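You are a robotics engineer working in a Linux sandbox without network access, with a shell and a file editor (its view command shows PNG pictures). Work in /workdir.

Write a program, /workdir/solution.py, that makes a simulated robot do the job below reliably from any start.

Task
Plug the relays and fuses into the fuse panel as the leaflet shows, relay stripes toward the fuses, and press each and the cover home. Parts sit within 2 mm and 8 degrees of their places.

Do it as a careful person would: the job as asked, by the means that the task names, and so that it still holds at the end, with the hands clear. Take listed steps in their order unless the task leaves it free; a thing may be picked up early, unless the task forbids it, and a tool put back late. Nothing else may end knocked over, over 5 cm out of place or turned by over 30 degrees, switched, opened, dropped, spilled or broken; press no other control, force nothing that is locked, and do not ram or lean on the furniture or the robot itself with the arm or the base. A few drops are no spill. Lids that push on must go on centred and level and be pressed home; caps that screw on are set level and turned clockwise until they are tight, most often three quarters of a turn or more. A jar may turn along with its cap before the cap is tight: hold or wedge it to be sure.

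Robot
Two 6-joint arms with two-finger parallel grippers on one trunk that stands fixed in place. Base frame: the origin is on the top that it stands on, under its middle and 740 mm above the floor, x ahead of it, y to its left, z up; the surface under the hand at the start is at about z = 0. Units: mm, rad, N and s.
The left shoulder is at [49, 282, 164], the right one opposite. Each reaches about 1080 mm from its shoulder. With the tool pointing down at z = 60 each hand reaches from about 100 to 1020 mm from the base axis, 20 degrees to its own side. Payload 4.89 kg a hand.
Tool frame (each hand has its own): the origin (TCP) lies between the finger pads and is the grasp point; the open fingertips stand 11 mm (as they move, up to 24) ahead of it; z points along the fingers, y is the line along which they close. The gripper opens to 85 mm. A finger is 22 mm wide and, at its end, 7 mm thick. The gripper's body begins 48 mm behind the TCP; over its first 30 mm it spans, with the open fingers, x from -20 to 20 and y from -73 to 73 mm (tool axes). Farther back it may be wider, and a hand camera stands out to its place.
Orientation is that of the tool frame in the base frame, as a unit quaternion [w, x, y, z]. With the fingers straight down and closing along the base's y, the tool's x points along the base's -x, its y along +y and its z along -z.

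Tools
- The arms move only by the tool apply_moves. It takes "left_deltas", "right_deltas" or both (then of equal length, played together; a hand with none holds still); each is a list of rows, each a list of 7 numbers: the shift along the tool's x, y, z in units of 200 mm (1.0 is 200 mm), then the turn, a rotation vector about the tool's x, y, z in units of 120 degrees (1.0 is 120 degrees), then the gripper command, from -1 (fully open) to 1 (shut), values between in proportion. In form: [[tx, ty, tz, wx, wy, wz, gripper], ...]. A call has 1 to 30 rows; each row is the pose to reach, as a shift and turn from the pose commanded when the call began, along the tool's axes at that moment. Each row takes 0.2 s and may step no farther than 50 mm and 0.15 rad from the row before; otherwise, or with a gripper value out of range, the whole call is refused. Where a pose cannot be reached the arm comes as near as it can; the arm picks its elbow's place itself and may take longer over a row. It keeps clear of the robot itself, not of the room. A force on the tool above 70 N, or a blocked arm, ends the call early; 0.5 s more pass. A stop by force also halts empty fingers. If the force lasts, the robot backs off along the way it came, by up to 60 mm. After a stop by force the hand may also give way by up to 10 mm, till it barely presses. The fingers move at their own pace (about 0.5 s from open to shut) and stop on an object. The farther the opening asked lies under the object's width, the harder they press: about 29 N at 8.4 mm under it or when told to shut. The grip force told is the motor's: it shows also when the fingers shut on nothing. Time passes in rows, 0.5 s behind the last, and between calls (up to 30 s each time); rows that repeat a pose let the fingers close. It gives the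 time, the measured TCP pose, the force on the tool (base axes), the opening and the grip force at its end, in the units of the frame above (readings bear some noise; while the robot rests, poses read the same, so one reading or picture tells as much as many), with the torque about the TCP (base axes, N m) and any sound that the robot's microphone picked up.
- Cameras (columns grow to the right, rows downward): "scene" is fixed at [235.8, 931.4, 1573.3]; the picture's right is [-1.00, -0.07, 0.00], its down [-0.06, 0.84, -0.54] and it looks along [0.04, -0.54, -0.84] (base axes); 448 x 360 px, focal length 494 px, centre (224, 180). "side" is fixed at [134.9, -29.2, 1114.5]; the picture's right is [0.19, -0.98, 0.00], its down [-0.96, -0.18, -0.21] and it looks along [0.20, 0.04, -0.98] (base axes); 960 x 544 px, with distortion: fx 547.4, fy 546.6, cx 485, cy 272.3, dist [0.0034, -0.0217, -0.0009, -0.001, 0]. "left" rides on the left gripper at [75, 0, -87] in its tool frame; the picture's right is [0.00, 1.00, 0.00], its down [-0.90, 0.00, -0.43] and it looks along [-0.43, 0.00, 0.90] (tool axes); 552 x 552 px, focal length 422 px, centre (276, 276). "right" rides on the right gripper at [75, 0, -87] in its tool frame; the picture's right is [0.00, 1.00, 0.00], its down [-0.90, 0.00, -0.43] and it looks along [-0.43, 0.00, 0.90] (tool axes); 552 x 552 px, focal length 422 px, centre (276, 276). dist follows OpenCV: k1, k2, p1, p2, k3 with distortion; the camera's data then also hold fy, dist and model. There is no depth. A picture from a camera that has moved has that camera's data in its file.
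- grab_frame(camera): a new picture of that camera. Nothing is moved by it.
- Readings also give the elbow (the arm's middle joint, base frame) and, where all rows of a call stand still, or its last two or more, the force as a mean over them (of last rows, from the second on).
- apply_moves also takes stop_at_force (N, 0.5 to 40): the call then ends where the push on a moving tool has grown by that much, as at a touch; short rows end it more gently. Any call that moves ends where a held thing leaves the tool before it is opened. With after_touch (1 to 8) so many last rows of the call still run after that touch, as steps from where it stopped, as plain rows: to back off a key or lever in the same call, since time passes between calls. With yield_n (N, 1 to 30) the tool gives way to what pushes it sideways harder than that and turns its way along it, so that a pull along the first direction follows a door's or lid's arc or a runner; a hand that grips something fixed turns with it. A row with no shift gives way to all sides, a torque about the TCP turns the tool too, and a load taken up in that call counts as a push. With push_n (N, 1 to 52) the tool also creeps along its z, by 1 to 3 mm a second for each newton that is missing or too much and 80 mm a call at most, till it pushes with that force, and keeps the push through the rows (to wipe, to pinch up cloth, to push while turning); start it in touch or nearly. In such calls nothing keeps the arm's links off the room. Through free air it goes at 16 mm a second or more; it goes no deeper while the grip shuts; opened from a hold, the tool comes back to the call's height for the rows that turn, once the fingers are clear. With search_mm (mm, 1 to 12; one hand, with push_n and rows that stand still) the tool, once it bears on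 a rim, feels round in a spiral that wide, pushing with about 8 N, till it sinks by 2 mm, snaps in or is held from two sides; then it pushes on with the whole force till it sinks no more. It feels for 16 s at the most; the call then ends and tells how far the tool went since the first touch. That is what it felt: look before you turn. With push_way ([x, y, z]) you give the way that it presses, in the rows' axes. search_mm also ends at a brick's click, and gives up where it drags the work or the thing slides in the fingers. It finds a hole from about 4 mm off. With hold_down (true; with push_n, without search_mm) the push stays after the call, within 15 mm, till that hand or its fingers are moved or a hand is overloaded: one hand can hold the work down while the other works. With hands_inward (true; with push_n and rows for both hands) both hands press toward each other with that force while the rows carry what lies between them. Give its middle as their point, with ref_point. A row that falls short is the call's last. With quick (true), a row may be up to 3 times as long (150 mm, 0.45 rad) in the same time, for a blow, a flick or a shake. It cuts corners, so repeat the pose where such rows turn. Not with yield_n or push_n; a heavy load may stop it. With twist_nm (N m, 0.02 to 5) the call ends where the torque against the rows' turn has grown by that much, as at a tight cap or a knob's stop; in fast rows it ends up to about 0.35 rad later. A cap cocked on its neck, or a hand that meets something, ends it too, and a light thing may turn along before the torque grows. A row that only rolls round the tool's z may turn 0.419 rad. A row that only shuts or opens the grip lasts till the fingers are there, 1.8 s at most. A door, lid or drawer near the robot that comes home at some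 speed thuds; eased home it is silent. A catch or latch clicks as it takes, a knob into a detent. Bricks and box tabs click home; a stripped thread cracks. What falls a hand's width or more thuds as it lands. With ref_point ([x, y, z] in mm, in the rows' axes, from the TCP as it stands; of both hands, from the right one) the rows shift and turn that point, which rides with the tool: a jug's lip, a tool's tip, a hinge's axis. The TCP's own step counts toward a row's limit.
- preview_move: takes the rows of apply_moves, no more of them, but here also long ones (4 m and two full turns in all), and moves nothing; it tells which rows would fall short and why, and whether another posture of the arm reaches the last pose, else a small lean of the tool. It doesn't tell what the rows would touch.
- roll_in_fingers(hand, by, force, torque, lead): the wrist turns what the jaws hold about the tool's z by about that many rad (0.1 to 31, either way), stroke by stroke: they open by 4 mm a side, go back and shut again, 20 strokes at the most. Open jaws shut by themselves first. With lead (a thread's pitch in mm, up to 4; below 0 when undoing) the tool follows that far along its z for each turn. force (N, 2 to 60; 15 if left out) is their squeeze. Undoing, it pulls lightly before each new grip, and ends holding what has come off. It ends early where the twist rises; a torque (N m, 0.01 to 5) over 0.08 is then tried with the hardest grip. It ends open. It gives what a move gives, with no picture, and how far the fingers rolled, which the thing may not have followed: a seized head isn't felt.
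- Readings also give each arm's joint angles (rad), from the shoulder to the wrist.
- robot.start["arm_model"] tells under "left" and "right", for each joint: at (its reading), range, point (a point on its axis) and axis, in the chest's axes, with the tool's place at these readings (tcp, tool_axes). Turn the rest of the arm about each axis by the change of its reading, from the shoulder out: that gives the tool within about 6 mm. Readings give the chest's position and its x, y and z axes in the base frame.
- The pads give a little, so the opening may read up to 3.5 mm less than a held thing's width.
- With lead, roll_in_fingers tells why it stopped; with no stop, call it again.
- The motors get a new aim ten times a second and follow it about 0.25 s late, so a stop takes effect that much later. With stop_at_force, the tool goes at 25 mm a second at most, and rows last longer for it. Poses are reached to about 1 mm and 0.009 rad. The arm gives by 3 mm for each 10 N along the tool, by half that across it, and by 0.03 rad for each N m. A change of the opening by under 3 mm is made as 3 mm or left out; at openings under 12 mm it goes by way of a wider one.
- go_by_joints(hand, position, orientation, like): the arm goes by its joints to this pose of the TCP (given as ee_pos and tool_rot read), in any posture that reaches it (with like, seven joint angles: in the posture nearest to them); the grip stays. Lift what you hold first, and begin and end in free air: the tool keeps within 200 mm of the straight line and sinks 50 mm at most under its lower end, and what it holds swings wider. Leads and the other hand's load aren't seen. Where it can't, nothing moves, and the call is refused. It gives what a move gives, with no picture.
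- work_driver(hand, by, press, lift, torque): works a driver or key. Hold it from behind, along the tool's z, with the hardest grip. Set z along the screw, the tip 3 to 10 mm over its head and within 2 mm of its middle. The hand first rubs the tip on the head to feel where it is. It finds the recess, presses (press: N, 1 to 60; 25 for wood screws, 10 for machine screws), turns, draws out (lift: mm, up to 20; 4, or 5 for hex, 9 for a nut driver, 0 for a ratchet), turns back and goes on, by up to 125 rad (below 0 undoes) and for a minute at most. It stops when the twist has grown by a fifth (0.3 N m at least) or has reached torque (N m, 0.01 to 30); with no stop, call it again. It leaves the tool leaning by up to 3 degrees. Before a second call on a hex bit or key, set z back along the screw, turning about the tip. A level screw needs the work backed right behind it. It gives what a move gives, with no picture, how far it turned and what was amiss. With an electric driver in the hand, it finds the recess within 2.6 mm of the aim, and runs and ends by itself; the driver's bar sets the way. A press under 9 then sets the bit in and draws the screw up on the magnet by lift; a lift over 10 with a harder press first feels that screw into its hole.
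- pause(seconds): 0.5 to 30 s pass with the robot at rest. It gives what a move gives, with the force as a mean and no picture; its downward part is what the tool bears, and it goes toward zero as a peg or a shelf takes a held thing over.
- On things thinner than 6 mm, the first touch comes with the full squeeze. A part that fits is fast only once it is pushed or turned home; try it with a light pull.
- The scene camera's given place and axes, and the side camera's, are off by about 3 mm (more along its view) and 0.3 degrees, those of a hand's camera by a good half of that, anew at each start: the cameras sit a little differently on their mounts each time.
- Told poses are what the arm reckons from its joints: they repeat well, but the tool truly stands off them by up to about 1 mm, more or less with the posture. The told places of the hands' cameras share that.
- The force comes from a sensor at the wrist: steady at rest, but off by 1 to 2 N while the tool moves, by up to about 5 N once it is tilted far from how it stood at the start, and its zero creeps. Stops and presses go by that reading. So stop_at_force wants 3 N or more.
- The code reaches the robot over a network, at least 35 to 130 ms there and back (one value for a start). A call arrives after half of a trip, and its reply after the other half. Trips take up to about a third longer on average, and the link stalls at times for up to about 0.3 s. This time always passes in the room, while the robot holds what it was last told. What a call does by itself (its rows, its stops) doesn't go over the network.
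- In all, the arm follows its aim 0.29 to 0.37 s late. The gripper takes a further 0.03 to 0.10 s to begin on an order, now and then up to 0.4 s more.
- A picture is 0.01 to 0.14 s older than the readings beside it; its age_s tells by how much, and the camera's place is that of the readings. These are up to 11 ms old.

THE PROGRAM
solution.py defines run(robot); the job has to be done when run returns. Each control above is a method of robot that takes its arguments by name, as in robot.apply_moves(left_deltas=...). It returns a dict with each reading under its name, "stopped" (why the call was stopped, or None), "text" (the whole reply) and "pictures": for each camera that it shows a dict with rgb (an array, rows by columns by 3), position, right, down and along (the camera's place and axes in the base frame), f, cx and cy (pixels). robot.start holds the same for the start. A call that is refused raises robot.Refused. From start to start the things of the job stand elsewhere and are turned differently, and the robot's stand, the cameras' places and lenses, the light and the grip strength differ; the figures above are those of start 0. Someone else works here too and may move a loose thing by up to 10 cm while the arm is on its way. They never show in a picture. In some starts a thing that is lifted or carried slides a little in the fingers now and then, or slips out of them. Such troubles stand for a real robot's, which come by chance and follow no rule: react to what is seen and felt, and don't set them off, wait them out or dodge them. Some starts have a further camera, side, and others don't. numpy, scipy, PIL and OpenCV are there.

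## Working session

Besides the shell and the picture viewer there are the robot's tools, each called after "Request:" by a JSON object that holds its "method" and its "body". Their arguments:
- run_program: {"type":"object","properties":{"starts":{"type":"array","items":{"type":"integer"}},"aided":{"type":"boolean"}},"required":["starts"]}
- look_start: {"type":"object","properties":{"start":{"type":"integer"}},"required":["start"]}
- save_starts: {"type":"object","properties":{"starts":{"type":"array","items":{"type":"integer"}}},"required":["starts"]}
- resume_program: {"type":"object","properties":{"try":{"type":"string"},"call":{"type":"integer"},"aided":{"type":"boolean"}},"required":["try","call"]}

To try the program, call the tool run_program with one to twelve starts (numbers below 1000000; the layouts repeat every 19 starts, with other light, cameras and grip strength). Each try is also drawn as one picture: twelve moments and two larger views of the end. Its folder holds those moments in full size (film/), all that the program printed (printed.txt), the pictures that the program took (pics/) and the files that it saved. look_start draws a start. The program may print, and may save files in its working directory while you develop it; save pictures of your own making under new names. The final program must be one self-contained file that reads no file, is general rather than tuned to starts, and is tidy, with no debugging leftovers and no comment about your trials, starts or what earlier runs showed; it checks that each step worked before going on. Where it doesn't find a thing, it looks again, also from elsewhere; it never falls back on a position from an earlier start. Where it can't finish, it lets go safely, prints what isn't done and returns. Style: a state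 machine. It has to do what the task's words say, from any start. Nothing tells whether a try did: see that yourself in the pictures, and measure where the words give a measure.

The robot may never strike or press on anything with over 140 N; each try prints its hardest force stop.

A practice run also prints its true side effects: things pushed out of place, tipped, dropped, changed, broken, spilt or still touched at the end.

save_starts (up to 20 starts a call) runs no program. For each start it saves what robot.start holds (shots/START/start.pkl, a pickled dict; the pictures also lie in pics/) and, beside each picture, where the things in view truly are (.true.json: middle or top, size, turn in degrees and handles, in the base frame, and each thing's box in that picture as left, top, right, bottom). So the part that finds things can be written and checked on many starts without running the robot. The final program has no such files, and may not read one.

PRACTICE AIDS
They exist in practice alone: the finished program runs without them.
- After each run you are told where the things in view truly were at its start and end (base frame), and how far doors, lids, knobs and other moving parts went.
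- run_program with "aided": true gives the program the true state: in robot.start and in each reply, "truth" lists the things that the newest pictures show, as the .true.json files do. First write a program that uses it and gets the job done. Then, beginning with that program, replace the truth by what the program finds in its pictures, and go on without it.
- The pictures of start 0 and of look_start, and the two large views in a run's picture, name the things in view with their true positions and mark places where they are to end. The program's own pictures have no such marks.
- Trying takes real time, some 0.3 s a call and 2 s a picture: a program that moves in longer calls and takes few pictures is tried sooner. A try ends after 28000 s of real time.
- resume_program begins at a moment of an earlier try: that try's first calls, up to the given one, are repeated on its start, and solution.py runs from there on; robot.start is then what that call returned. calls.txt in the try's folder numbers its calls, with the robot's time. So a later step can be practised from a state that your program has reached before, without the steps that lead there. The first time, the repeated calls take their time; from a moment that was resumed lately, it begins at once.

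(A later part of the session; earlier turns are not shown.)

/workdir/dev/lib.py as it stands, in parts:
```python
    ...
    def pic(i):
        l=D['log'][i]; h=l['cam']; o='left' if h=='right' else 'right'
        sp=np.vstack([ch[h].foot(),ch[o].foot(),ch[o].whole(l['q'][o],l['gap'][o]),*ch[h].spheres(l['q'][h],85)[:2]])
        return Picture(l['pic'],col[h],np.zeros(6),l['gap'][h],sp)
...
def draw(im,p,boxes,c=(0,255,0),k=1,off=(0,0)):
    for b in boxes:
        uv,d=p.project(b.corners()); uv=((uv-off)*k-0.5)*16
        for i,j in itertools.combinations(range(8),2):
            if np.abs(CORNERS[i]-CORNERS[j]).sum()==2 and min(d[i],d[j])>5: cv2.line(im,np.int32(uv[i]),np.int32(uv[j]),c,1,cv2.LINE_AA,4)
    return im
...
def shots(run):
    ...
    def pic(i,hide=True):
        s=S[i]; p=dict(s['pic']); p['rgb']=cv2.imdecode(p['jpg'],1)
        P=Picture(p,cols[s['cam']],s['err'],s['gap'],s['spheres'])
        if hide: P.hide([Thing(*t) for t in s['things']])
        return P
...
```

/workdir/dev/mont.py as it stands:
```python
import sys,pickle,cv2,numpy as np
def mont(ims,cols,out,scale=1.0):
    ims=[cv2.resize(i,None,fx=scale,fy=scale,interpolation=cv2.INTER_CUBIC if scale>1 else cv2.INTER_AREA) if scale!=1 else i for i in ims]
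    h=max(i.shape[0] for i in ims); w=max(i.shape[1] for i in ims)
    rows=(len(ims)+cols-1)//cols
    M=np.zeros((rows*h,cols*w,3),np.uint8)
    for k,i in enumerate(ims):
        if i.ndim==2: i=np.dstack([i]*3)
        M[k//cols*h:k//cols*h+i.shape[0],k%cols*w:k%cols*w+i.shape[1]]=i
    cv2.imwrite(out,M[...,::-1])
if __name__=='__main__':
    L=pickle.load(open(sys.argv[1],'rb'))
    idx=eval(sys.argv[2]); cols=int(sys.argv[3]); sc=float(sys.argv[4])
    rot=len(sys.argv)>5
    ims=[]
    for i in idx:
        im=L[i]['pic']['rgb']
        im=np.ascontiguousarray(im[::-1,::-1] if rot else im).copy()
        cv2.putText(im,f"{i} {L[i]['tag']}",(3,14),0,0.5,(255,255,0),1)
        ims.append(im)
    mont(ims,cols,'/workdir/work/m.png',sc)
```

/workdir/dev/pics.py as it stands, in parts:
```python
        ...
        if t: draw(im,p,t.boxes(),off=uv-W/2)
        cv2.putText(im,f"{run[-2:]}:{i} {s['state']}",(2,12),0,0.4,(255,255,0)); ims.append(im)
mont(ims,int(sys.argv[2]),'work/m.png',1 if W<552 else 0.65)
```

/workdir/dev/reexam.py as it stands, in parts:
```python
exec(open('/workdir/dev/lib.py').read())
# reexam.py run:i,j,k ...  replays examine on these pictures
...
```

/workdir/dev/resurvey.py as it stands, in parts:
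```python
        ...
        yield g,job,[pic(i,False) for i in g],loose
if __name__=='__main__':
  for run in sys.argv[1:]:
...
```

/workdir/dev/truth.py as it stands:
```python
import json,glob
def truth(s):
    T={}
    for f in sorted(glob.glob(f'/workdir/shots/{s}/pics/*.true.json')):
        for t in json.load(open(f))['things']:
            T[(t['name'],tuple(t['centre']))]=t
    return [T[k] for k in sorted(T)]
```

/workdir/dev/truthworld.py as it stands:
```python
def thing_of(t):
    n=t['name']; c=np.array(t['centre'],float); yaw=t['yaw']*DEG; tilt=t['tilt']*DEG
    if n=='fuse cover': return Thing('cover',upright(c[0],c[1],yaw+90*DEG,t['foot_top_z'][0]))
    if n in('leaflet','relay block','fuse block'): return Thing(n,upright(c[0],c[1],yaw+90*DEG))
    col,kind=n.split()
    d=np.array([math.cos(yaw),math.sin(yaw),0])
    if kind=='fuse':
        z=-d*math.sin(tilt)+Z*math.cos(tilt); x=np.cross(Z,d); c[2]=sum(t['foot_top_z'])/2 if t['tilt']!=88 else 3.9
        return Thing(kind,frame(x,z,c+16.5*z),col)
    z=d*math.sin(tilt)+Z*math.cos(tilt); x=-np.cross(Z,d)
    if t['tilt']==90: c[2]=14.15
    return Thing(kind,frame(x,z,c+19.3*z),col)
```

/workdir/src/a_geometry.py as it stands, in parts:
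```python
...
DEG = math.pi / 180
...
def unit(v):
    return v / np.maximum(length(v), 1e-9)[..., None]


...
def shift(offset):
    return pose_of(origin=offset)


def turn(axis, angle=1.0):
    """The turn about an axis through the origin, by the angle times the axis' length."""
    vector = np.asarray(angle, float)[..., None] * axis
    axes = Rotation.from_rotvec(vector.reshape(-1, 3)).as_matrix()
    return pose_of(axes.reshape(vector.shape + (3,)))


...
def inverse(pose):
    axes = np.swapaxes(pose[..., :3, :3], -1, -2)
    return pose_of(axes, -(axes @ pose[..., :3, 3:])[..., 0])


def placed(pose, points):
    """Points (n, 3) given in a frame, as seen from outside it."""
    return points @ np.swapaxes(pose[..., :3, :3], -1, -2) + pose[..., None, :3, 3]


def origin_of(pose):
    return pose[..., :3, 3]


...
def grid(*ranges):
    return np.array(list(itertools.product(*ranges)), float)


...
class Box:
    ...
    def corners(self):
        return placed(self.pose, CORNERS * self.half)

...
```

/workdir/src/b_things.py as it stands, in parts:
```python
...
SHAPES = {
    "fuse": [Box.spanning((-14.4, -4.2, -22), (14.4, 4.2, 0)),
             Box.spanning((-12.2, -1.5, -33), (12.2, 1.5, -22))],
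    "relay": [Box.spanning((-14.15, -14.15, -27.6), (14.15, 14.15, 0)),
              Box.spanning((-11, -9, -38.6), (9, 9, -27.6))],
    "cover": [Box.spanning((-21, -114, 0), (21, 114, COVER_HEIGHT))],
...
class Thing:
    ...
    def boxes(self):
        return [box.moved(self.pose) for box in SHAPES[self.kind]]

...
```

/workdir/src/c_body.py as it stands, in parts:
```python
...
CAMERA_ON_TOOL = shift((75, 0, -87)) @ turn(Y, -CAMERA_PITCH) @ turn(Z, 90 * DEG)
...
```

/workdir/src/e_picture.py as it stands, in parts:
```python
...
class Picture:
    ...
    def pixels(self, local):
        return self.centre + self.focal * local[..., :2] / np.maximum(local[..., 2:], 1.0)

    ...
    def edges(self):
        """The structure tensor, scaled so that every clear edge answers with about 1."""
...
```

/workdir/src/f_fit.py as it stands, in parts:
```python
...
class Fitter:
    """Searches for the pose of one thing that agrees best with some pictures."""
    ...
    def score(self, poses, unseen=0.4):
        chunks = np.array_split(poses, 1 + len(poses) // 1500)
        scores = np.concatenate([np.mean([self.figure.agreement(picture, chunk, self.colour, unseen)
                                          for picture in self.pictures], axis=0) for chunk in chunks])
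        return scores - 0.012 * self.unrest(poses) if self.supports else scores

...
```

```bash
cd /workdir; cat > dev/inhand.py <<'EOF'
exec(open('/workdir/dev/lib.py').read())
# inhand.py run:i,j ... crops of the held part, believed outline drawn
ims=[]
for a in sys.argv[1:]:
    run,idx=a.split(':'); S,pic=shots(run)
    for i in eval(f'[{idx}]'):
        s=S[i]; p=pic(i,False); t=Thing(*s['part'])
        t.pose=p.told@inverse(CAMERA_ON_TOOL)@inverse(s['grasp'])
        uv=np.array([276.,330]); W=200; k=1.6
        im=np.uint8(255*(cv2.getRectSubPix(p.rgb,(W,W),tuple(map(float,uv-0.5)))/255.)**0.75)
        im=cv2.resize(im,None,fx=k,fy=k,interpolation=cv2.INTER_CUBIC)
        draw(im,p,t.boxes()[:1],k=k,off=uv-W/2)
        cv2.putText(im,f"{run[-2:]}:{i} {s['state']}",(2,12),0,0.4,(255,255,0)); ims.append(im)
mont(ims,4,'work/m.png',1)
EOF
OMP_NUM_THREADS=1 python3 dev/inhand.py 018_start3:77,78,79,83,84,162,185; cat src/e_picture.py src/f_fit.py
```

```text
# --------------------------------------------------------------------------------------
# Pictures
# --------------------------------------------------------------------------------------

# Each tone is a line through the plane of log(red / green) and log(blue / green), both taken
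# relative to the table's, with a tolerance and a range of log brightness. Glare moves a colour
# along its line toward grey.
TONES = {
    "blue": ([(-0.15, 0.42), (-0.3, 0.57), (-0.65, 0.79), (-1.0, 0.9)], 0.05, (-9, 9)),
    "green": ([(-0.2, -0.02), (-0.5, -0.22), (-0.9, -0.47), (-1.5, -0.7)], 0.02, (-9, 9)),
    "yellow": ([(0.03, -0.2), (0.07, -0.5), (0.12, -2.0)], 0.015, (-9, 9)),
    "orange": ([(0.19, -0.02), (0.38, -0.27), (0.5, -0.7), (0.62, -1.7)], 0.015, (-9, 9)),
    "red": ([(0.3, 0.13), (0.8, 0.09), (1.6, -0.06)], 0.02, (-9, 9)),
    "black": ([(-0.025, 0.11), (-0.035, 0.16)], 0.03, (-9, -0.38)),
    "dark": ([(0.03, -0.04), (-0.035, 0.16)], 0.04, (-9, -1.15)),
    "white": ([(-0.03, 0.08), (-0.04, 0.11)], 0.022, (-0.45, 9)),
    "metal": ([(-0.04, 0.11), (-0.07, 0.19)], 0.03, (-0.7, 9)),
    "wood": ([(0.12, -0.11), (0.22, -0.33), (0.3, -0.5)], 0.015, (-9, 9)),
    "grey": ([(-0.04, 0.14), (-0.08, 0.22)], 0.035, (-1.2, 9)),
    "smoke": ([(-0.02, -0.005), (-0.05, 0.04)], 0.025, (-1.3, 9)),
    "table": ([(-0.012, 0.018), (0.035, -0.05)], 0.025, (-0.9, 9)),
}
FAR = 5000.0


def ramp(value, start, end):
    return np.clip((value - start) / (end - start), 0, 1)


def log_colours(rgb):
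    """The two log colour ratios and the log brightness of each pixel."""
    logs = np.log(cv2.GaussianBlur(rgb.astype(np.float32), (0, 0), 0.9) + 8)
    return logs[..., ::2] - logs[..., 1:2], logs.mean(axis=-1)


def table_colour(shots):
    """The colour ratios and the brightness of the table as one camera shows it."""
    samples = np.vstack([np.dstack(log_colours(shot["rgb"]))[:330:6, ::6].reshape(-1, 3) for shot in shots])
    samples = samples[(length(samples[:, :2] - (0.05, -0.12)) < 0.22) & (samples[:, 2] > 4.0)]
    colour = np.median(samples, axis=0)
    for radius in (0.12, 0.08, 0.05, 0.04, 0.03):
        colour = np.median(samples[length(samples[:, :2] - colour[:2]) < radius], axis=0)
    return colour


def entry_depth(box, eye, rays):
    """How far along each ray a box begins, FAR where the ray misses it."""
    start = (eye - origin_of(box.pose)) @ box.pose[:3, :3]
    way = rays @ box.pose[:3, :3]
    way = np.where(np.abs(way) < 1e-9, 1e-9, way)
    near, far = (-box.half * np.sign(way) - start) / way, (box.half * np.sign(way) - start) / way
    near, far = near.max(axis=-1), far.min(axis=-1)
    return np.where((near < far) & (near > 0), near, FAR)


def blocked(eye, points, spheres):
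    """Whether one of the spheres lies between the eye and each point."""
    rays, centres = points - eye, spheres[:, :3] - eye
    depth = unit(rays) @ centres.T
    tangent = dot(centres, centres) - spheres[:, 3] ** 2
    return ((depth > 0) & (depth < length(rays)[:, None]) & (tangent > 0) & (depth ** 2 > tangent)).any(axis=-1)


def in_frame(cameras, points):
    """Whether points lie in the part of a hand camera's picture that the open fingers leave free."""
    local = placed(inverse(cameras), points)
    u, v = np.moveaxis(local[..., :2] / np.maximum(local[..., 2:], 1.0), -1, 0)
    return (np.abs(u) < 0.6) & (v > -0.6) & ((v < 0.13) | (np.abs(u) < 0.26) & (v < 0.5))


def sample(image, pixels, border=0.0):
    """The image's values at pixel positions (n, m, 2)."""
    return cv2.remap(image, (pixels - 0.5).astype(np.float32), None, cv2.INTER_LINEAR,
                     borderMode=cv2.BORDER_CONSTANT, borderValue=border)


class Picture:
    """A hand camera's picture, with what the robot and known things hide in it."""

    def __init__(self, shot, colour, camera_error, gap, robot_spheres):
        self.rgb, self.focal, self.centre = shot["rgb"], shot["f"], np.array([shot["cx"], shot["cy"]])
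        axes = Rotation.from_matrix(np.array([shot["right"], shot["down"], shot["along"]]).T).as_matrix()
        self.told = pose_of(axes, shot["position"])
        self.camera = nudged(self.told, camera_error)
        self.chroma, self.light = log_colours(self.rgb)
        self.chroma -= colour[:2]
        table = length(self.chroma) < 0.04
        self.light -= np.median(self.light[table]) if table.mean() > 0.08 else colour[2]
        self.layers = {}
        self.robot_depth = self.depth = self.draw_robot(gap, robot_spheres)
        self.hide([])

    @property
    def eye(self):
        return origin_of(self.camera)

    def pixels(self, local):
        return self.centre + self.focal * local[..., :2] / np.maximum(local[..., 2:], 1.0)

    def project(self, points):
        local = placed(inverse(self.camera), points)
        return self.pixels(local), local[..., 2]

    def draw_robot(self, gap, spheres):
        depth = np.full(self.light.shape, FAR, np.float32)
        centres, depths = self.project(spheres[:, :3])
        for index in np.argsort(-depths):
            radius, distance = spheres[index, 3], depths[index]
            if distance > 1.2 * radius:
                size = self.focal * radius / math.sqrt(distance ** 2 - radius ** 2)
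                cv2.circle(depth, np.int32(centres[index]), int(size), float(distance - radius / 2), -1)
        for side in (-1, 1):
            finger = np.vstack([finger_points(gap), grid((-20, 20), (side * gap / 2, side * 75), (-35, -60))])
            finger = placed(inverse(CAMERA_ON_TOOL), finger[finger[:, 1] * side > 0])
            hull = cv2.convexHull(np.int32(self.pixels(finger)))
            cv2.fillConvexPoly(depth, hull, 0.0)
            cv2.polylines(depth, [hull], True, 0.0, 7)
        depth[-22:] = 0
        return depth

    def hide(self, things):
        """Notes how far one can see at each pixel, with these things in the way."""
        self.depth = self.robot_depth.copy()
        size = np.array(self.light.shape[::-1])
        for box in POST + [box for thing in things for box in thing.boxes()]:
            corners, depths = self.project(box.corners())
            if depths.max() < 1:
                continue
            low, high = (corners.min(axis=0), corners.max(axis=0) + 1) if depths.min() > 1 else (0 * size, size)
            (left, top), (right, bottom) = np.clip([low, high], 0, size).astype(int)
            if right > left + 2 and bottom > top + 2:
                pixels = np.dstack(np.meshgrid(np.arange(left + 1, right, 2), np.arange(top + 1, bottom, 2)))
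                rays = np.dstack([(pixels - self.centre) / self.focal, np.ones(pixels.shape[:2])])
                depth = entry_depth(box, self.eye, rays @ self.camera[:3, :3].T).astype(np.float32)
                window = self.depth[top:bottom, left:right]
                np.minimum(window, cv2.resize(depth, window.shape[::-1], interpolation=cv2.INTER_NEAREST), window)

    def shows(self, points, slack=4.0):
        """Whether each of the points (n, m, 3) is in plain view."""
        pixels, depths = self.project(points)
        return sample(self.depth, pixels) > np.maximum(depths - slack, 1.0)

    def tone(self, name):
        """How well each pixel matches a tone, from 0 to 1."""
        if name not in self.layers:
            line, tolerance, (darkest, brightest) = TONES[name]
            line = np.array(line, np.float32)
            chroma = cv2.GaussianBlur(self.chroma, (0, 0), 1.5) if name in ("white", "smoke") else self.chroma
            u, v = cv2.split(chroma)
            miss = np.inf
            for start, way in zip(line, np.diff(line, axis=0)):
                share = np.clip(((u - start[0]) * way[0] + (v - start[1]) * way[1]) / (way @ way), 0, 1)
                nearest = start[0] + share * way[0], start[1] + share * way[1]
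                spread = tolerance + 0.1 * cv2.magnitude(*nearest)
                miss = np.minimum(miss, cv2.magnitude(u - nearest[0], v - nearest[1]) / spread)
            self.layers[name] = (np.exp(-0.25 * miss ** 2 - 0.04 * miss ** 4)
                                 * ramp(self.light, darkest - 0.2, darkest + 0.1)
                                 * ramp(self.light, brightest + 0.25, brightest - 0.1)).astype(np.float32)
            if name == "black":
                self.layers[name] = np.maximum(self.layers[name], self.tone("dark"))
            if name == "smoke":
                self.layers[name] *= ramp(self.table_light() - self.light, 0.08, 0.3)
        return self.layers[name]

    def table_light(self):
        """The brightness of the bare table around each pixel."""
        bare = cv2.erode(np.where(self.tone("table") > 0.6, self.light, -0.5), np.ones((5, 5), np.uint8))
        return cv2.blur(cv2.dilate(bare, np.ones((71, 71), np.uint8)), (41, 41))

    def edges(self):
        """The structure tensor, scaled so that every clear edge answers with about 1."""
        if "edges" not in self.layers:
            channels = np.dstack([self.light, 0.8 * self.chroma])
            du, dv = (cv2.Sobel(channels, cv2.CV_32F, *order, scale=0.125) for order in ((1, 0), (0, 1)))
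            tensor = np.dstack([dot(du, du), dot(du, dv), dot(dv, dv)])
            strongest = cv2.dilate(np.sqrt(tensor[..., 0] + tensor[..., 2]), np.ones((5, 5), np.uint8))
            self.layers["edges"] = tensor / (cv2.blur(strongest, (3, 3))[..., None] + 0.02) ** 2
        return self.layers["edges"]


# --------------------------------------------------------------------------------------
# Fitting the things' shapes to pictures
# --------------------------------------------------------------------------------------

PIN_PLACES = [(8.4, 0), (-7.7, 0), (0, 8.4), (0, -8.4)]
# The middle and the half sizes of each slot in the panel's top.
SLOTS = np.array([(FUSE_ROW + x, home_on_panel("fuse", n)[1, 3], 5.3, 1.8) for n in range(8) for x in (-8.2, 8.2)]
                 + [(RELAY_ROW + x, home_on_panel("relay", n)[1, 3] + y, *((1.6, 4.35) if x > 0 else (4.35, 1.6)))
                    for n in range(5) for x, y in PIN_PLACES])


class Figure:
    """What a thing looks like: a box of one tone, and marks of other tones on or near it."""

    def __init__(self, box, tone=None, marks=(), spacing=5.0, fringe=1.6, black_base=False):
        self.box, self.tone, self.marks, self.fringe, self.black_base = box, tone, marks, fringe, black_base
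        counts = np.clip(np.round(2 * box.half / spacing), 2, 9).astype(int)
        steps = [((np.arange(n) + 0.5) * 2 / n - 1) for n in counts]
        faces, edges = [], []
        for axis, sign in itertools.product(range(3), (-1, 1)):
            spots = grid(*[[sign] if other == axis else steps[other][::2] - steps[other][::2].mean()
                           for other in range(3)])
            area = np.prod(np.delete(box.half, axis)) / len(spots)
            faces += [(*spot * box.half, *sign * area * np.eye(3)[axis]) for spot in spots]
        for axis, first, second in itertools.product(range(3), (-1, 1), (-1, 1)):
            along, a, b = np.roll(np.eye(3), -axis, axis=0)
            edges += [(*(step * along + first * a + second * b) * box.half,
                       *along * box.half[axis] / counts[axis], *first * a, *second * b) for step in steps[axis]]
        self.face_points, self.face_areas = np.hsplit(np.array(faces), 2)
        self.edge_points, self.edge_steps, *self.edge_normals = np.hsplit(np.array(edges), 4)

    def agreement(self, picture, poses, colour, unseen):
        """How well the thing at each pose explains a picture, from 0 to about 0.9.

        What is hidden counts as unseen. White shows only where it faces up: elsewhere it
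        takes on the table's colour, though it never looks black.
        """
        local = inverse(picture.camera) @ poses @ self.box.pose
        eye = origin_of(inverse(local))[:, None]
        body = picture.tone(self.tone or colour)

        def mean(values, weights, pixels, points, hidden=unseen):
            seen = sample(picture.depth, pixels) > np.maximum(points[..., 2] - 4, 1)
            values = np.where(seen, values, hidden)
            return (np.sum(values * weights, axis=1) + 1e-3 * hidden) / (np.sum(weights, axis=1) + 1e-3)

        def paint(normals):
            """For faces with these normals: 2 for the body's tone, 1 for black and 0 for neither."""
            up = dot(poses[:, None, 2, :3], unit(normals)) > (0.55 if colour == "white" else -2)
            return np.where((normals[:, 2] < 0) & self.black_base & (colour != "black"), 1, 2 * up)

        def match(paints, pixels):
            values = sample(body, pixels)
            return np.where(paints == 1, sample(picture.tone("black"), pixels), values) if self.black_base else values

        points = placed(local, self.face_points)
        pixels, paints = picture.pixels(points), paint(self.face_areas)
        facing = np.maximum(dot(unit(eye - self.face_points), self.face_areas), 0)
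        fill = mean(match(paints, pixels), facing * (paints > 0), pixels, points)
        if colour == "white":
            fill -= 2 * mean(sample(picture.tone("black"), pixels) * (paints == 0), facing, pixels, points, 0.0)

        points = placed(local, self.edge_points)
        pixels = picture.pixels(points)
        step = picture.pixels(placed(local, self.edge_points + self.edge_steps)) - pixels
        extent, normal = length(step), unit(step[..., ::-1] * (1, -1))
        first, second = (dot(eye - self.edge_points, normals) > 0 for normals in self.edge_normals)
        sides = first * paint(self.edge_normals[0]), second * paint(self.edge_normals[1])
        outward = np.where((sides[0] > sides[1])[..., None], *self.edge_normals[::-1])
        normal *= np.sign(dot(normal, picture.pixels(placed(local, self.edge_points + outward)) - pixels))[..., None]
        reach = normal * (self.fringe * picture.focal / np.maximum(points[..., 2:], 1.0))
        paints = np.maximum(*sides)
        outline = mean(match(paints, pixels - reach) - match(paints, pixels + reach),
                       extent * (sides[0] != sides[1]), pixels, points)
        tensor = sample(picture.edges(), pixels)
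        across = dot(tensor, np.dstack([normal[..., 0] ** 2, 2 * normal.prod(axis=-1), normal[..., 1] ** 2]))
        edges = mean(np.sqrt(np.maximum(across, 0)), extent * ((first ^ second) + 0.4 * (first & second)),
                     pixels, points)

        marks = []
        for tone, spots in self.marks:
            spots = placed(inverse(self.box.pose), spots)
            way = eye - spots
            way = np.where(np.abs(way) < 1e-6, 1e-6, way)
            near, far = ((sign * np.sign(way) * self.box.half - spots) / way for sign in (-1, 1))
            behind = (near.max(axis=-1) < far.min(axis=-1)) & (far.min(axis=-1) > 0)
            points = placed(local, spots)
            pixels = picture.pixels(points)
            marks.append(mean(np.where(behind, 0.5, sample(picture.tone(tone), pixels)),
                              np.where(behind, 0.3, 1.0), pixels, points))
        return 0.22 * fill + 0.28 * outline + 0.3 * edges + 0.2 * (np.mean(marks, axis=0) if marks else edges)


FIGURES = {
    "fuse": Figure(Box.spanning((-13.7, -4, -22), (13.7, 4, 0)), spacing=4.0, marks=[
        ("metal", grid((-10.2, -6.2, 6.2, 10.2), [0], (-24.5, -27.5, -30.5)))]),
    "relay": Figure(Box.spanning((-13.8, -13.8, -27), (13.8, 13.8, 0)), black_base=True, marks=[
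        ("metal", np.array([(x, y, z) for x, y in PIN_PLACES for z in (-30.5, -33.5, -36.5)])),
        ("black", np.vstack([grid((-9, 0, 9), (-14.2, 14.2), [-26.6]), grid((-14.2, 14.2), (-9, 0, 9), [-26.6]),
                             grid((-11, -7, 7, 11), (-11, 11), [-27.7])]))]),
    "cover": Figure(SHAPES["cover"][0], "smoke", spacing=12.0, fringe=3.0),
    "panel": Figure(SHAPES["panel"][0], "grey", spacing=12.0, fringe=3.0, marks=[
        ("black", np.c_[SLOTS[:, :2], np.full(len(SLOTS), 0.1)]),
        ("white", grid((7.5, 14.5), (np.arange(5) - 2) * RELAY_PITCH, [0.1]))]),
    "relay block": Figure(SHAPES["relay block"][0], "wood", spacing=12.0, fringe=3.0),
    "fuse block": Figure(SHAPES["fuse block"][0], "wood", spacing=12.0, fringe=3.0),
    "leaflet": Figure(LEAFLET_BOARD, "white", spacing=20.0, fringe=5.0),
}
RANDOM = np.random.default_rng(0)


class Fitter:
    """Searches for the pose of one thing that agrees best with some pictures."""

    def __init__(self, kind, colour, pictures, supports=()):
        self.figure, self.colour, self.pictures = FIGURES[kind], colour, pictures
        self.shape, self.supports = SHAPES[kind], supports
        self.pivot = origin_of(self.figure.box.pose)

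    def score(self, poses, unseen=0.4):
        chunks = np.array_split(poses, 1 + len(poses) // 1500)
        scores = np.concatenate([np.mean([self.figure.agreement(picture, chunk, self.colour, unseen)
                                          for picture in self.pictures], axis=0) for chunk in chunks])
        return scores - 0.012 * self.unrest(poses) if self.supports else scores

    def unrest(self, poses):
        """By how much each pose floats above its supports or sinks into them. Pins may stand in holes."""
        body, pins = (placed(poses @ box.pose, grid(*[(-1, 0, 1)] * 3) * box.half) for box in self.shape)
        body_gaps, pin_gaps = (np.min([box.distance(points).min(axis=-1) for box in self.supports], axis=0)
                               for points in (body, pins))
        sunk = -np.minimum(body_gaps, pins[..., 2].min(axis=-1))
        return np.maximum(np.maximum(sunk, np.minimum(body_gaps, pin_gaps)) - 1.5, 0)

    def best(self, poses, count):
        return poses[np.argsort(-self.score(poses))[:count]]

    def climb(self, poses, spread, rounds=9, brood=40, axes=np.eye(3)):
        """Improves each pose by ever smaller random shifts and turns; returns the best and its score.

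        The spread gives the first size of the three shifts and the three turns along the axes.
        """
        def varied(twists):
            middles = placed(poses, self.pivot[None])
            return (shift(middles + twists[..., :3] @ axes.T) @ turn(twists[..., 3:] @ axes.T)
                    @ shift(-middles) @ poses[:, None])

        for number, scale in enumerate(np.geomspace(1, 0.08, rounds)):
            twists = RANDOM.normal(size=(len(poses), brood // 2, 6)) * scale * np.array(spread)
            twists = np.concatenate([twists, -twists], axis=1)
            scores = self.score(varied(twists).reshape(-1, 4, 4)).reshape(len(poses), -1)
            weights = np.exp(-np.argsort(np.argsort(-scores)) / (0.06 * brood))[..., None]
            poses = varied(np.sum(twists * weights, axis=1, keepdims=True) / weights.sum(axis=1, keepdims=True))[:, 0]
            if number >= 2:
                poses = self.best(poses, (len(poses) + 1) // 2)
        scores = self.score(poses)
        return poses[scores.argmax()], scores.max()

    def evidence(self, pose):
        """The score of what is in view at a pose, lowered where that is little."""
        low, high = (self.score(pose[None], unseen)[0] for unseen in (0.0, 1.0))
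        return low / (0.1 + 0.9 * (1 + low - high))
```

View /workdir/work/m.png

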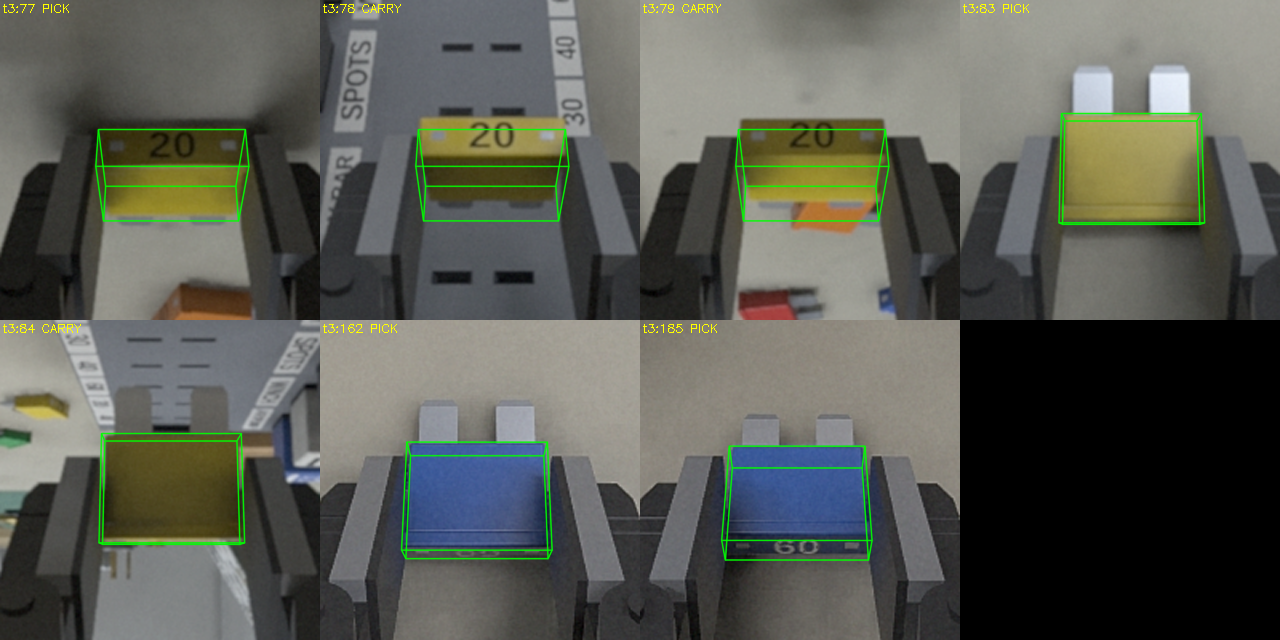

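```bash
cd /workdir; cat > dev/evalslide.py <<'EOF'
exec(open('/workdir/dev/lib.py').read())
def pairs(runs):
    for run in runs:
        S,pic=shots(run); ref=None
        for i,s in enumerate(S):
            if s['state']=='PICK': ref=i
            if s['state']=='CARRY' and ref is not None and s['part'][0]!='cover':
                yield run,ref,i,s,pic(ref,False),pic(i,False)
def slide_seen(kind,grasp,before,after):
    local=placed(inverse(grasp@CAMERA_ON_TOOL),SHAPES[kind][0].corners())
    (left,top),(right,bottom)=np.int32(np.percentile(before.pixels(local),(0,100),axis=0))
    inset=(right-left)//5
    first,second=(np.sqrt(p.edges()[:,left+inset:right-inset,2]) for p in (before,after))
    out=[]
    mid=(top+bottom)//2
    for a,b in ((top-6,mid),(mid,bottom+6),(top-6,bottom+6)):
        pattern=first[a:b]
        ans=cv2.matchTemplate(second[a-14:b+14],pattern,cv2.TM_CCOEFF_NORMED)[:,0]
        out.append((ans.argmax()-14,ans.max(),ans[13:16].max()))
    return out
if __name__=='__main__':
  for run,r,i,s,A,B in pairs(sys.argv[1:]):
    o=slide_seen(s['part'][0],s['grasp'],A,B)
    plug=s['goal'][2,3]>45
    if max(abs(x[0]) for x in o)>1 or o[2][2]<0.5: print(run[2:],r,i,s['part'][2],s['part'][0],'plug' if plug else '',*['%d %.2f %.2f |'%x for x in o])
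    else: print('.',end='')
EOF
OMP_NUM_THREADS=1 python3 dev/evalslide.py 017_start8 018_start{2,3,4,5}
```

```text
.7_start8 50 51 black relay plug 0 0.96 0.96 | -3 0.25 0.22 | 0 0.71 0.71 |
7_start8 56 57 black relay  0 0.52 0.52 | 0 0.42 0.42 | 0 0.46 0.46 |
7_start8 61 62 black relay plug -7 0.41 0.23 | 0 0.54 0.54 | 0 0.46 0.46 |
.7_start8 73 74 blue relay  -9 0.35 0.09 | -14 0.21 0.04 | -9 0.30 0.08 |
..7_start8 90 91 yellow fuse  0 0.45 0.45 | 0 0.54 0.54 | 0 0.49 0.49 |
...7_start8 111 112 yellow fuse plug 0 0.67 0.67 | -1 0.42 0.42 | -1 0.47 0.47 |
..7_start8 132 133 green fuse plug 0 0.58 0.58 | 0 0.35 0.35 | 0 0.42 0.42 |
7_start8 141 142 orange fuse  -1 0.50 0.50 | 0 0.56 0.56 | 0 0.49 0.49 |
............8_start2 55 56 yellow fuse plug 0 0.57 0.57 | -11 0.31 0.28 | 0 0.39 0.39 |
...............8_start3 50 51 blue relay  -10 0.63 -0.06 | 0 0.53 0.53 | -8 0.35 0.33 |
...8_start3 72 73 yellow fuse  -1 0.45 0.45 | 0 0.48 0.48 | 0 0.44 0.44 |
8_start3 77 78 yellow fuse plug -6 0.63 0.12 | -9 0.57 -0.11 | -7 0.47 0.06 |
8_start3 77 79 yellow fuse  -6 0.49 0.32 | -9 0.69 -0.01 | -6 0.31 0.13 |
8_start3 83 84 yellow fuse plug 0 0.61 0.61 | -2 0.45 0.35 | -1 0.43 0.43 |
......8_start3 134 135 orange fuse plug 0 0.56 0.56 | -1 0.45 0.45 | 0 0.47 0.47 |
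8_start3 140 141 orange fuse  0 0.40 0.40 | 1 0.53 0.53 | 1 0.45 0.45 |
8_start3 145 146 orange fuse plug 0 0.50 0.50 | 10 0.46 0.43 | -1 0.45 0.45 |
......8_start4 36 37 black relay plug 0 0.39 0.39 | 0 0.55 0.55 | 0 0.48 0.48 |
.........8_start4 93 94 yellow fuse plug 0 0.60 0.60 | -1 0.33 0.33 | 0 0.45 0.45 |
....8_start4 136 137 orange fuse  0 0.46 0.46 | 0 0.47 0.47 | 0 0.47 0.47 |
..................8_start5 101 102 yellow fuse plug 0 0.79 0.79 | -2 0.64 0.50 | -1 0.57 0.57 |
....8_start5 129 130 orange fuse plug -1 0.69 0.69 | 2 0.51 0.46 | -1 0.54 0.54 |
8_start5 135 136 orange fuse plug 1 0.54 0.54 | -7 0.57 0.44 | -7 0.53 0.45 |
....
```

```bash
cd /workdir; cat > dev/evalslide2.py <<'EOF'
__name__='x'
exec(open('/workdir/dev/evalslide.py').read())
def inhand(kind,colour,grasp,p):
    tool=p.told@inverse(CAMERA_ON_TOOL); F=Fitter(kind,colour,[p]); pose=tool@inverse(grasp)
    p.depth=p.robot_depth
    mid=placed(inverse(grasp),F.pivot[None])[0]
    up=np.cross(Y,unit(mid-origin_of(CAMERA_ON_TOOL)))
    a,r=grid(np.arange(-6,6.1,0.4),np.arange(-20,21,2)*DEG).T
    poses=tool@shift(mid+a[:,None]*up)@turn(Y,r)@shift(-mid)@inverse(grasp)
    sc=F.score(poses)-0.002*np.abs(a)-0.03*np.abs(r)
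    return a,r,sc
rows=[]
for run,r,i,s,A,B in pairs(sys.argv[1:]):
    k,_,c=s['part']; a,rot,s0=inhand(k,c,s['grasp'],A); _,_,s1=inhand(k,c,s['grasp'],B)
    b0,b1=s0.argmax(),s1.argmax(); near=(np.abs(a-a[b0])<0.9)&(np.abs(rot-rot[b0])<5*DEG)
    near0=(np.abs(a)<0.9)&(np.abs(rot)<5*DEG)
    rows.append((s1.max()-s1[near|near0].max(),f"{run[2:]} {r} {i} {c} {k} {'plug' if s['goal'][2,3]>45 else ''} ref {a[b0]:.1f} {rot[b0]/DEG:.0f} {s0.max():.2f} now {a[b1]:.1f} {rot[b1]/DEG:.0f} {s1.max():.2f} gain0 {s1.max()-s1[near0].max():.2f}"))
for g,t in sorted(rows,reverse=True)[:22]: print('%.3f'%g,t)
print(len(rows))
EOF
OMP_NUM_THREADS=1 python3 dev/evalslide2.py 017_start8 018_start{2,3,4,5}
```

```text
0.176 7_start8 73 74 blue relay  ref -0.4 -6 0.61 now 2.8 -14 0.62 gain0 0.18
0.123 8_start3 77 79 yellow fuse  ref 1.6 -4 0.72 now 3.2 8 0.70 gain0 0.28
0.063 7_start8 167 168 red fuse plug ref -0.4 0 0.52 now 2.4 8 0.58 gain0 0.06
0.058 7_start8 84 85 white relay plug ref -2.0 -12 0.65 now 1.2 2 0.54 gain0 0.06
0.055 8_start3 77 78 yellow fuse plug ref 1.6 -4 0.72 now 3.2 6 0.72 gain0 0.19
0.051 8_start4 158 159 red fuse plug ref -0.4 0 0.51 now 2.4 6 0.58 gain0 0.05
0.034 7_start8 78 79 blue relay plug ref 0.4 2 0.59 now 2.0 18 0.58 gain0 0.04
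0.032 7_start8 117 118 green fuse plug ref 1.2 -18 0.72 now 0.0 -18 0.36 gain0 0.06
0.030 8_start5 79 80 white relay plug ref 0.4 -10 0.51 now -0.8 8 0.48 gain0 0.03
0.026 8_start5 112 113 green fuse plug ref -5.2 20 0.64 now -0.8 -8 0.59 gain0 0.03
0.022 8_start4 55 56 blue relay plug ref 1.2 4 0.60 now 3.2 20 0.60 gain0 0.02
0.019 7_start8 141 142 orange fuse  ref 0.4 -2 0.67 now 0.8 8 0.71 gain0 0.03
0.018 8_start4 76 77 white relay plug ref -1.2 -8 0.57 now 1.2 2 0.38 gain0 0.02
0.017 8_start5 68 69 blue relay plug ref 0.4 -10 0.62 now -0.4 14 0.64 gain0 0.02
0.016 8_start4 141 142 orange fuse plug ref 1.6 -18 0.57 now 1.2 12 0.63 gain0 0.02
0.015 8_start4 104 105 green fuse plug ref 0.4 18 0.73 now 0.8 -14 0.42 gain0 0.03
0.014 8_start5 25 26 black relay  ref 0.4 -12 0.58 now -0.4 16 0.59 gain0 0.02
0.014 8_start2 55 56 yellow fuse plug ref 0.4 6 0.79 now 0.4 -10 0.62 gain0 0.01
0.013 8_start4 30 31 black relay plug ref 0.0 -4 0.67 now 1.6 4 0.65 gain0 0.01
0.012 8_start2 67 68 green fuse plug ref 2.4 -20 0.70 now 0.8 -6 0.45 gain0 0.01
0.012 8_start5 129 130 orange fuse plug ref 0.0 -8 0.77 now -0.4 18 0.62 gain0 0.02
0.011 8_start3 203 204 blue fuse plug ref -0.4 18 0.74 now -0.4 -20 0.60 gain0 0.02
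113
```

```bash
cd /workdir; OMP_NUM_THREADS=1 python3 dev/inhand.py 017_start8:73,74,167,168,84,85 018_start3:50,51 018_start4:158,159 018_start5:135,136
```

```text
(no output)
```

View /workdir/work/m.png

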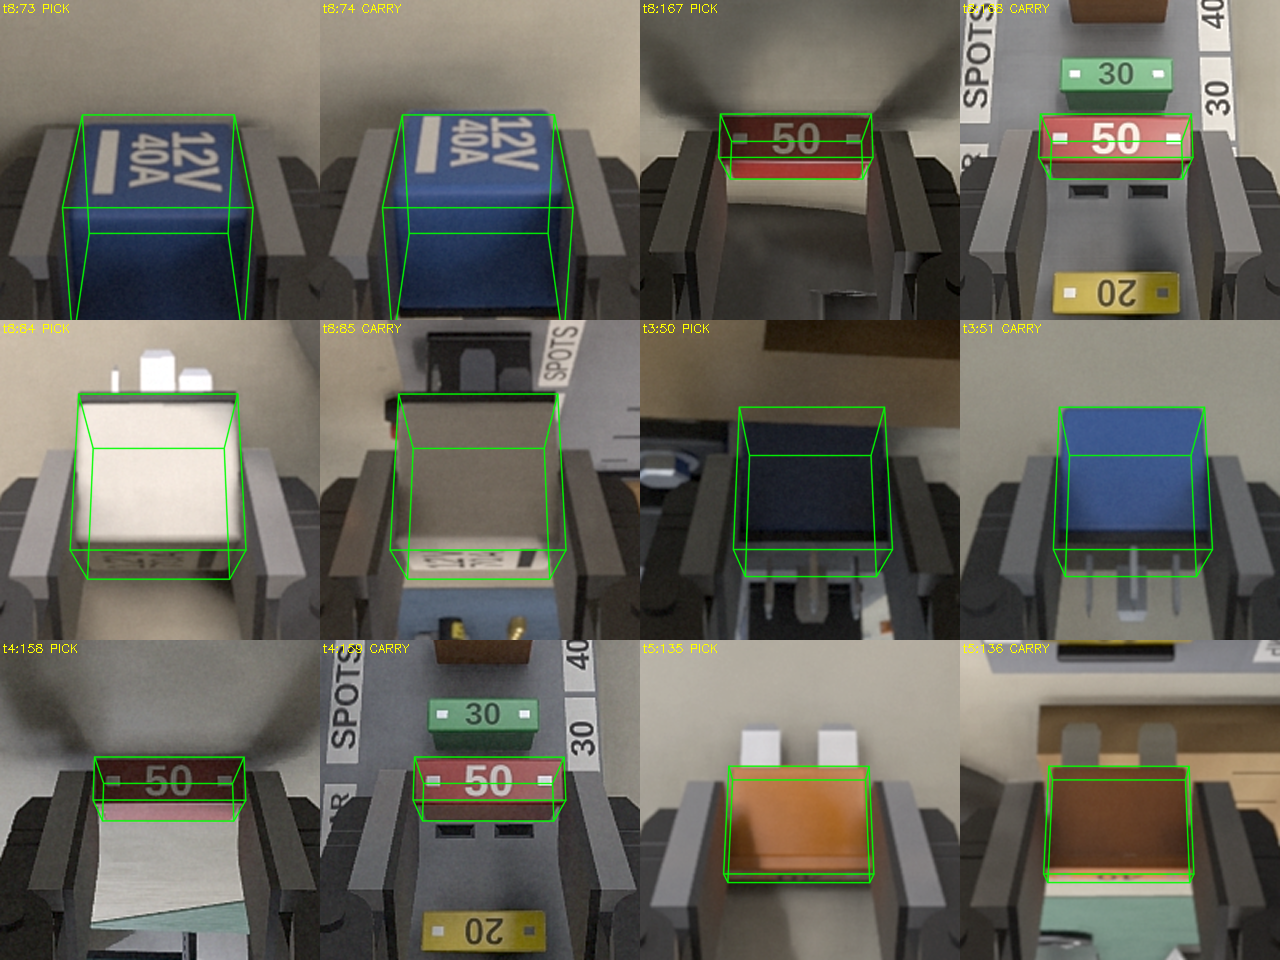

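```bash
cd /workdir; cat > /tmp/t.py <<'EOF'
exec(open('/workdir/dev/lib.py').read())
ims=[]
for run in ('018_start2','018_start3','018_start4'):
    S,pic=shots(run)
    for i,s in enumerate(S):
        if s['part'] and s['part'][0]=='cover' and s['state'] in('PICK','CARRY'):
            p=pic(i,False); im=np.uint8(255*(p.rgb/255.)**0.75).copy(); t=Thing(*s['part']); t.pose=p.told@inverse(CAMERA_ON_TOOL)@inverse(s['grasp'])
            cv2.putText(im,f"{run[-1]}:{i} {s['state']}",(2,22),0,0.7,(255,255,0)); ims.append(im)
mont(ims[0::2]+ims[1::2],3,'work/m.png',0.72)
EOF
OMP_NUM_THREADS=1 python3 /tmp/t.py
```

```text
(no output)
```

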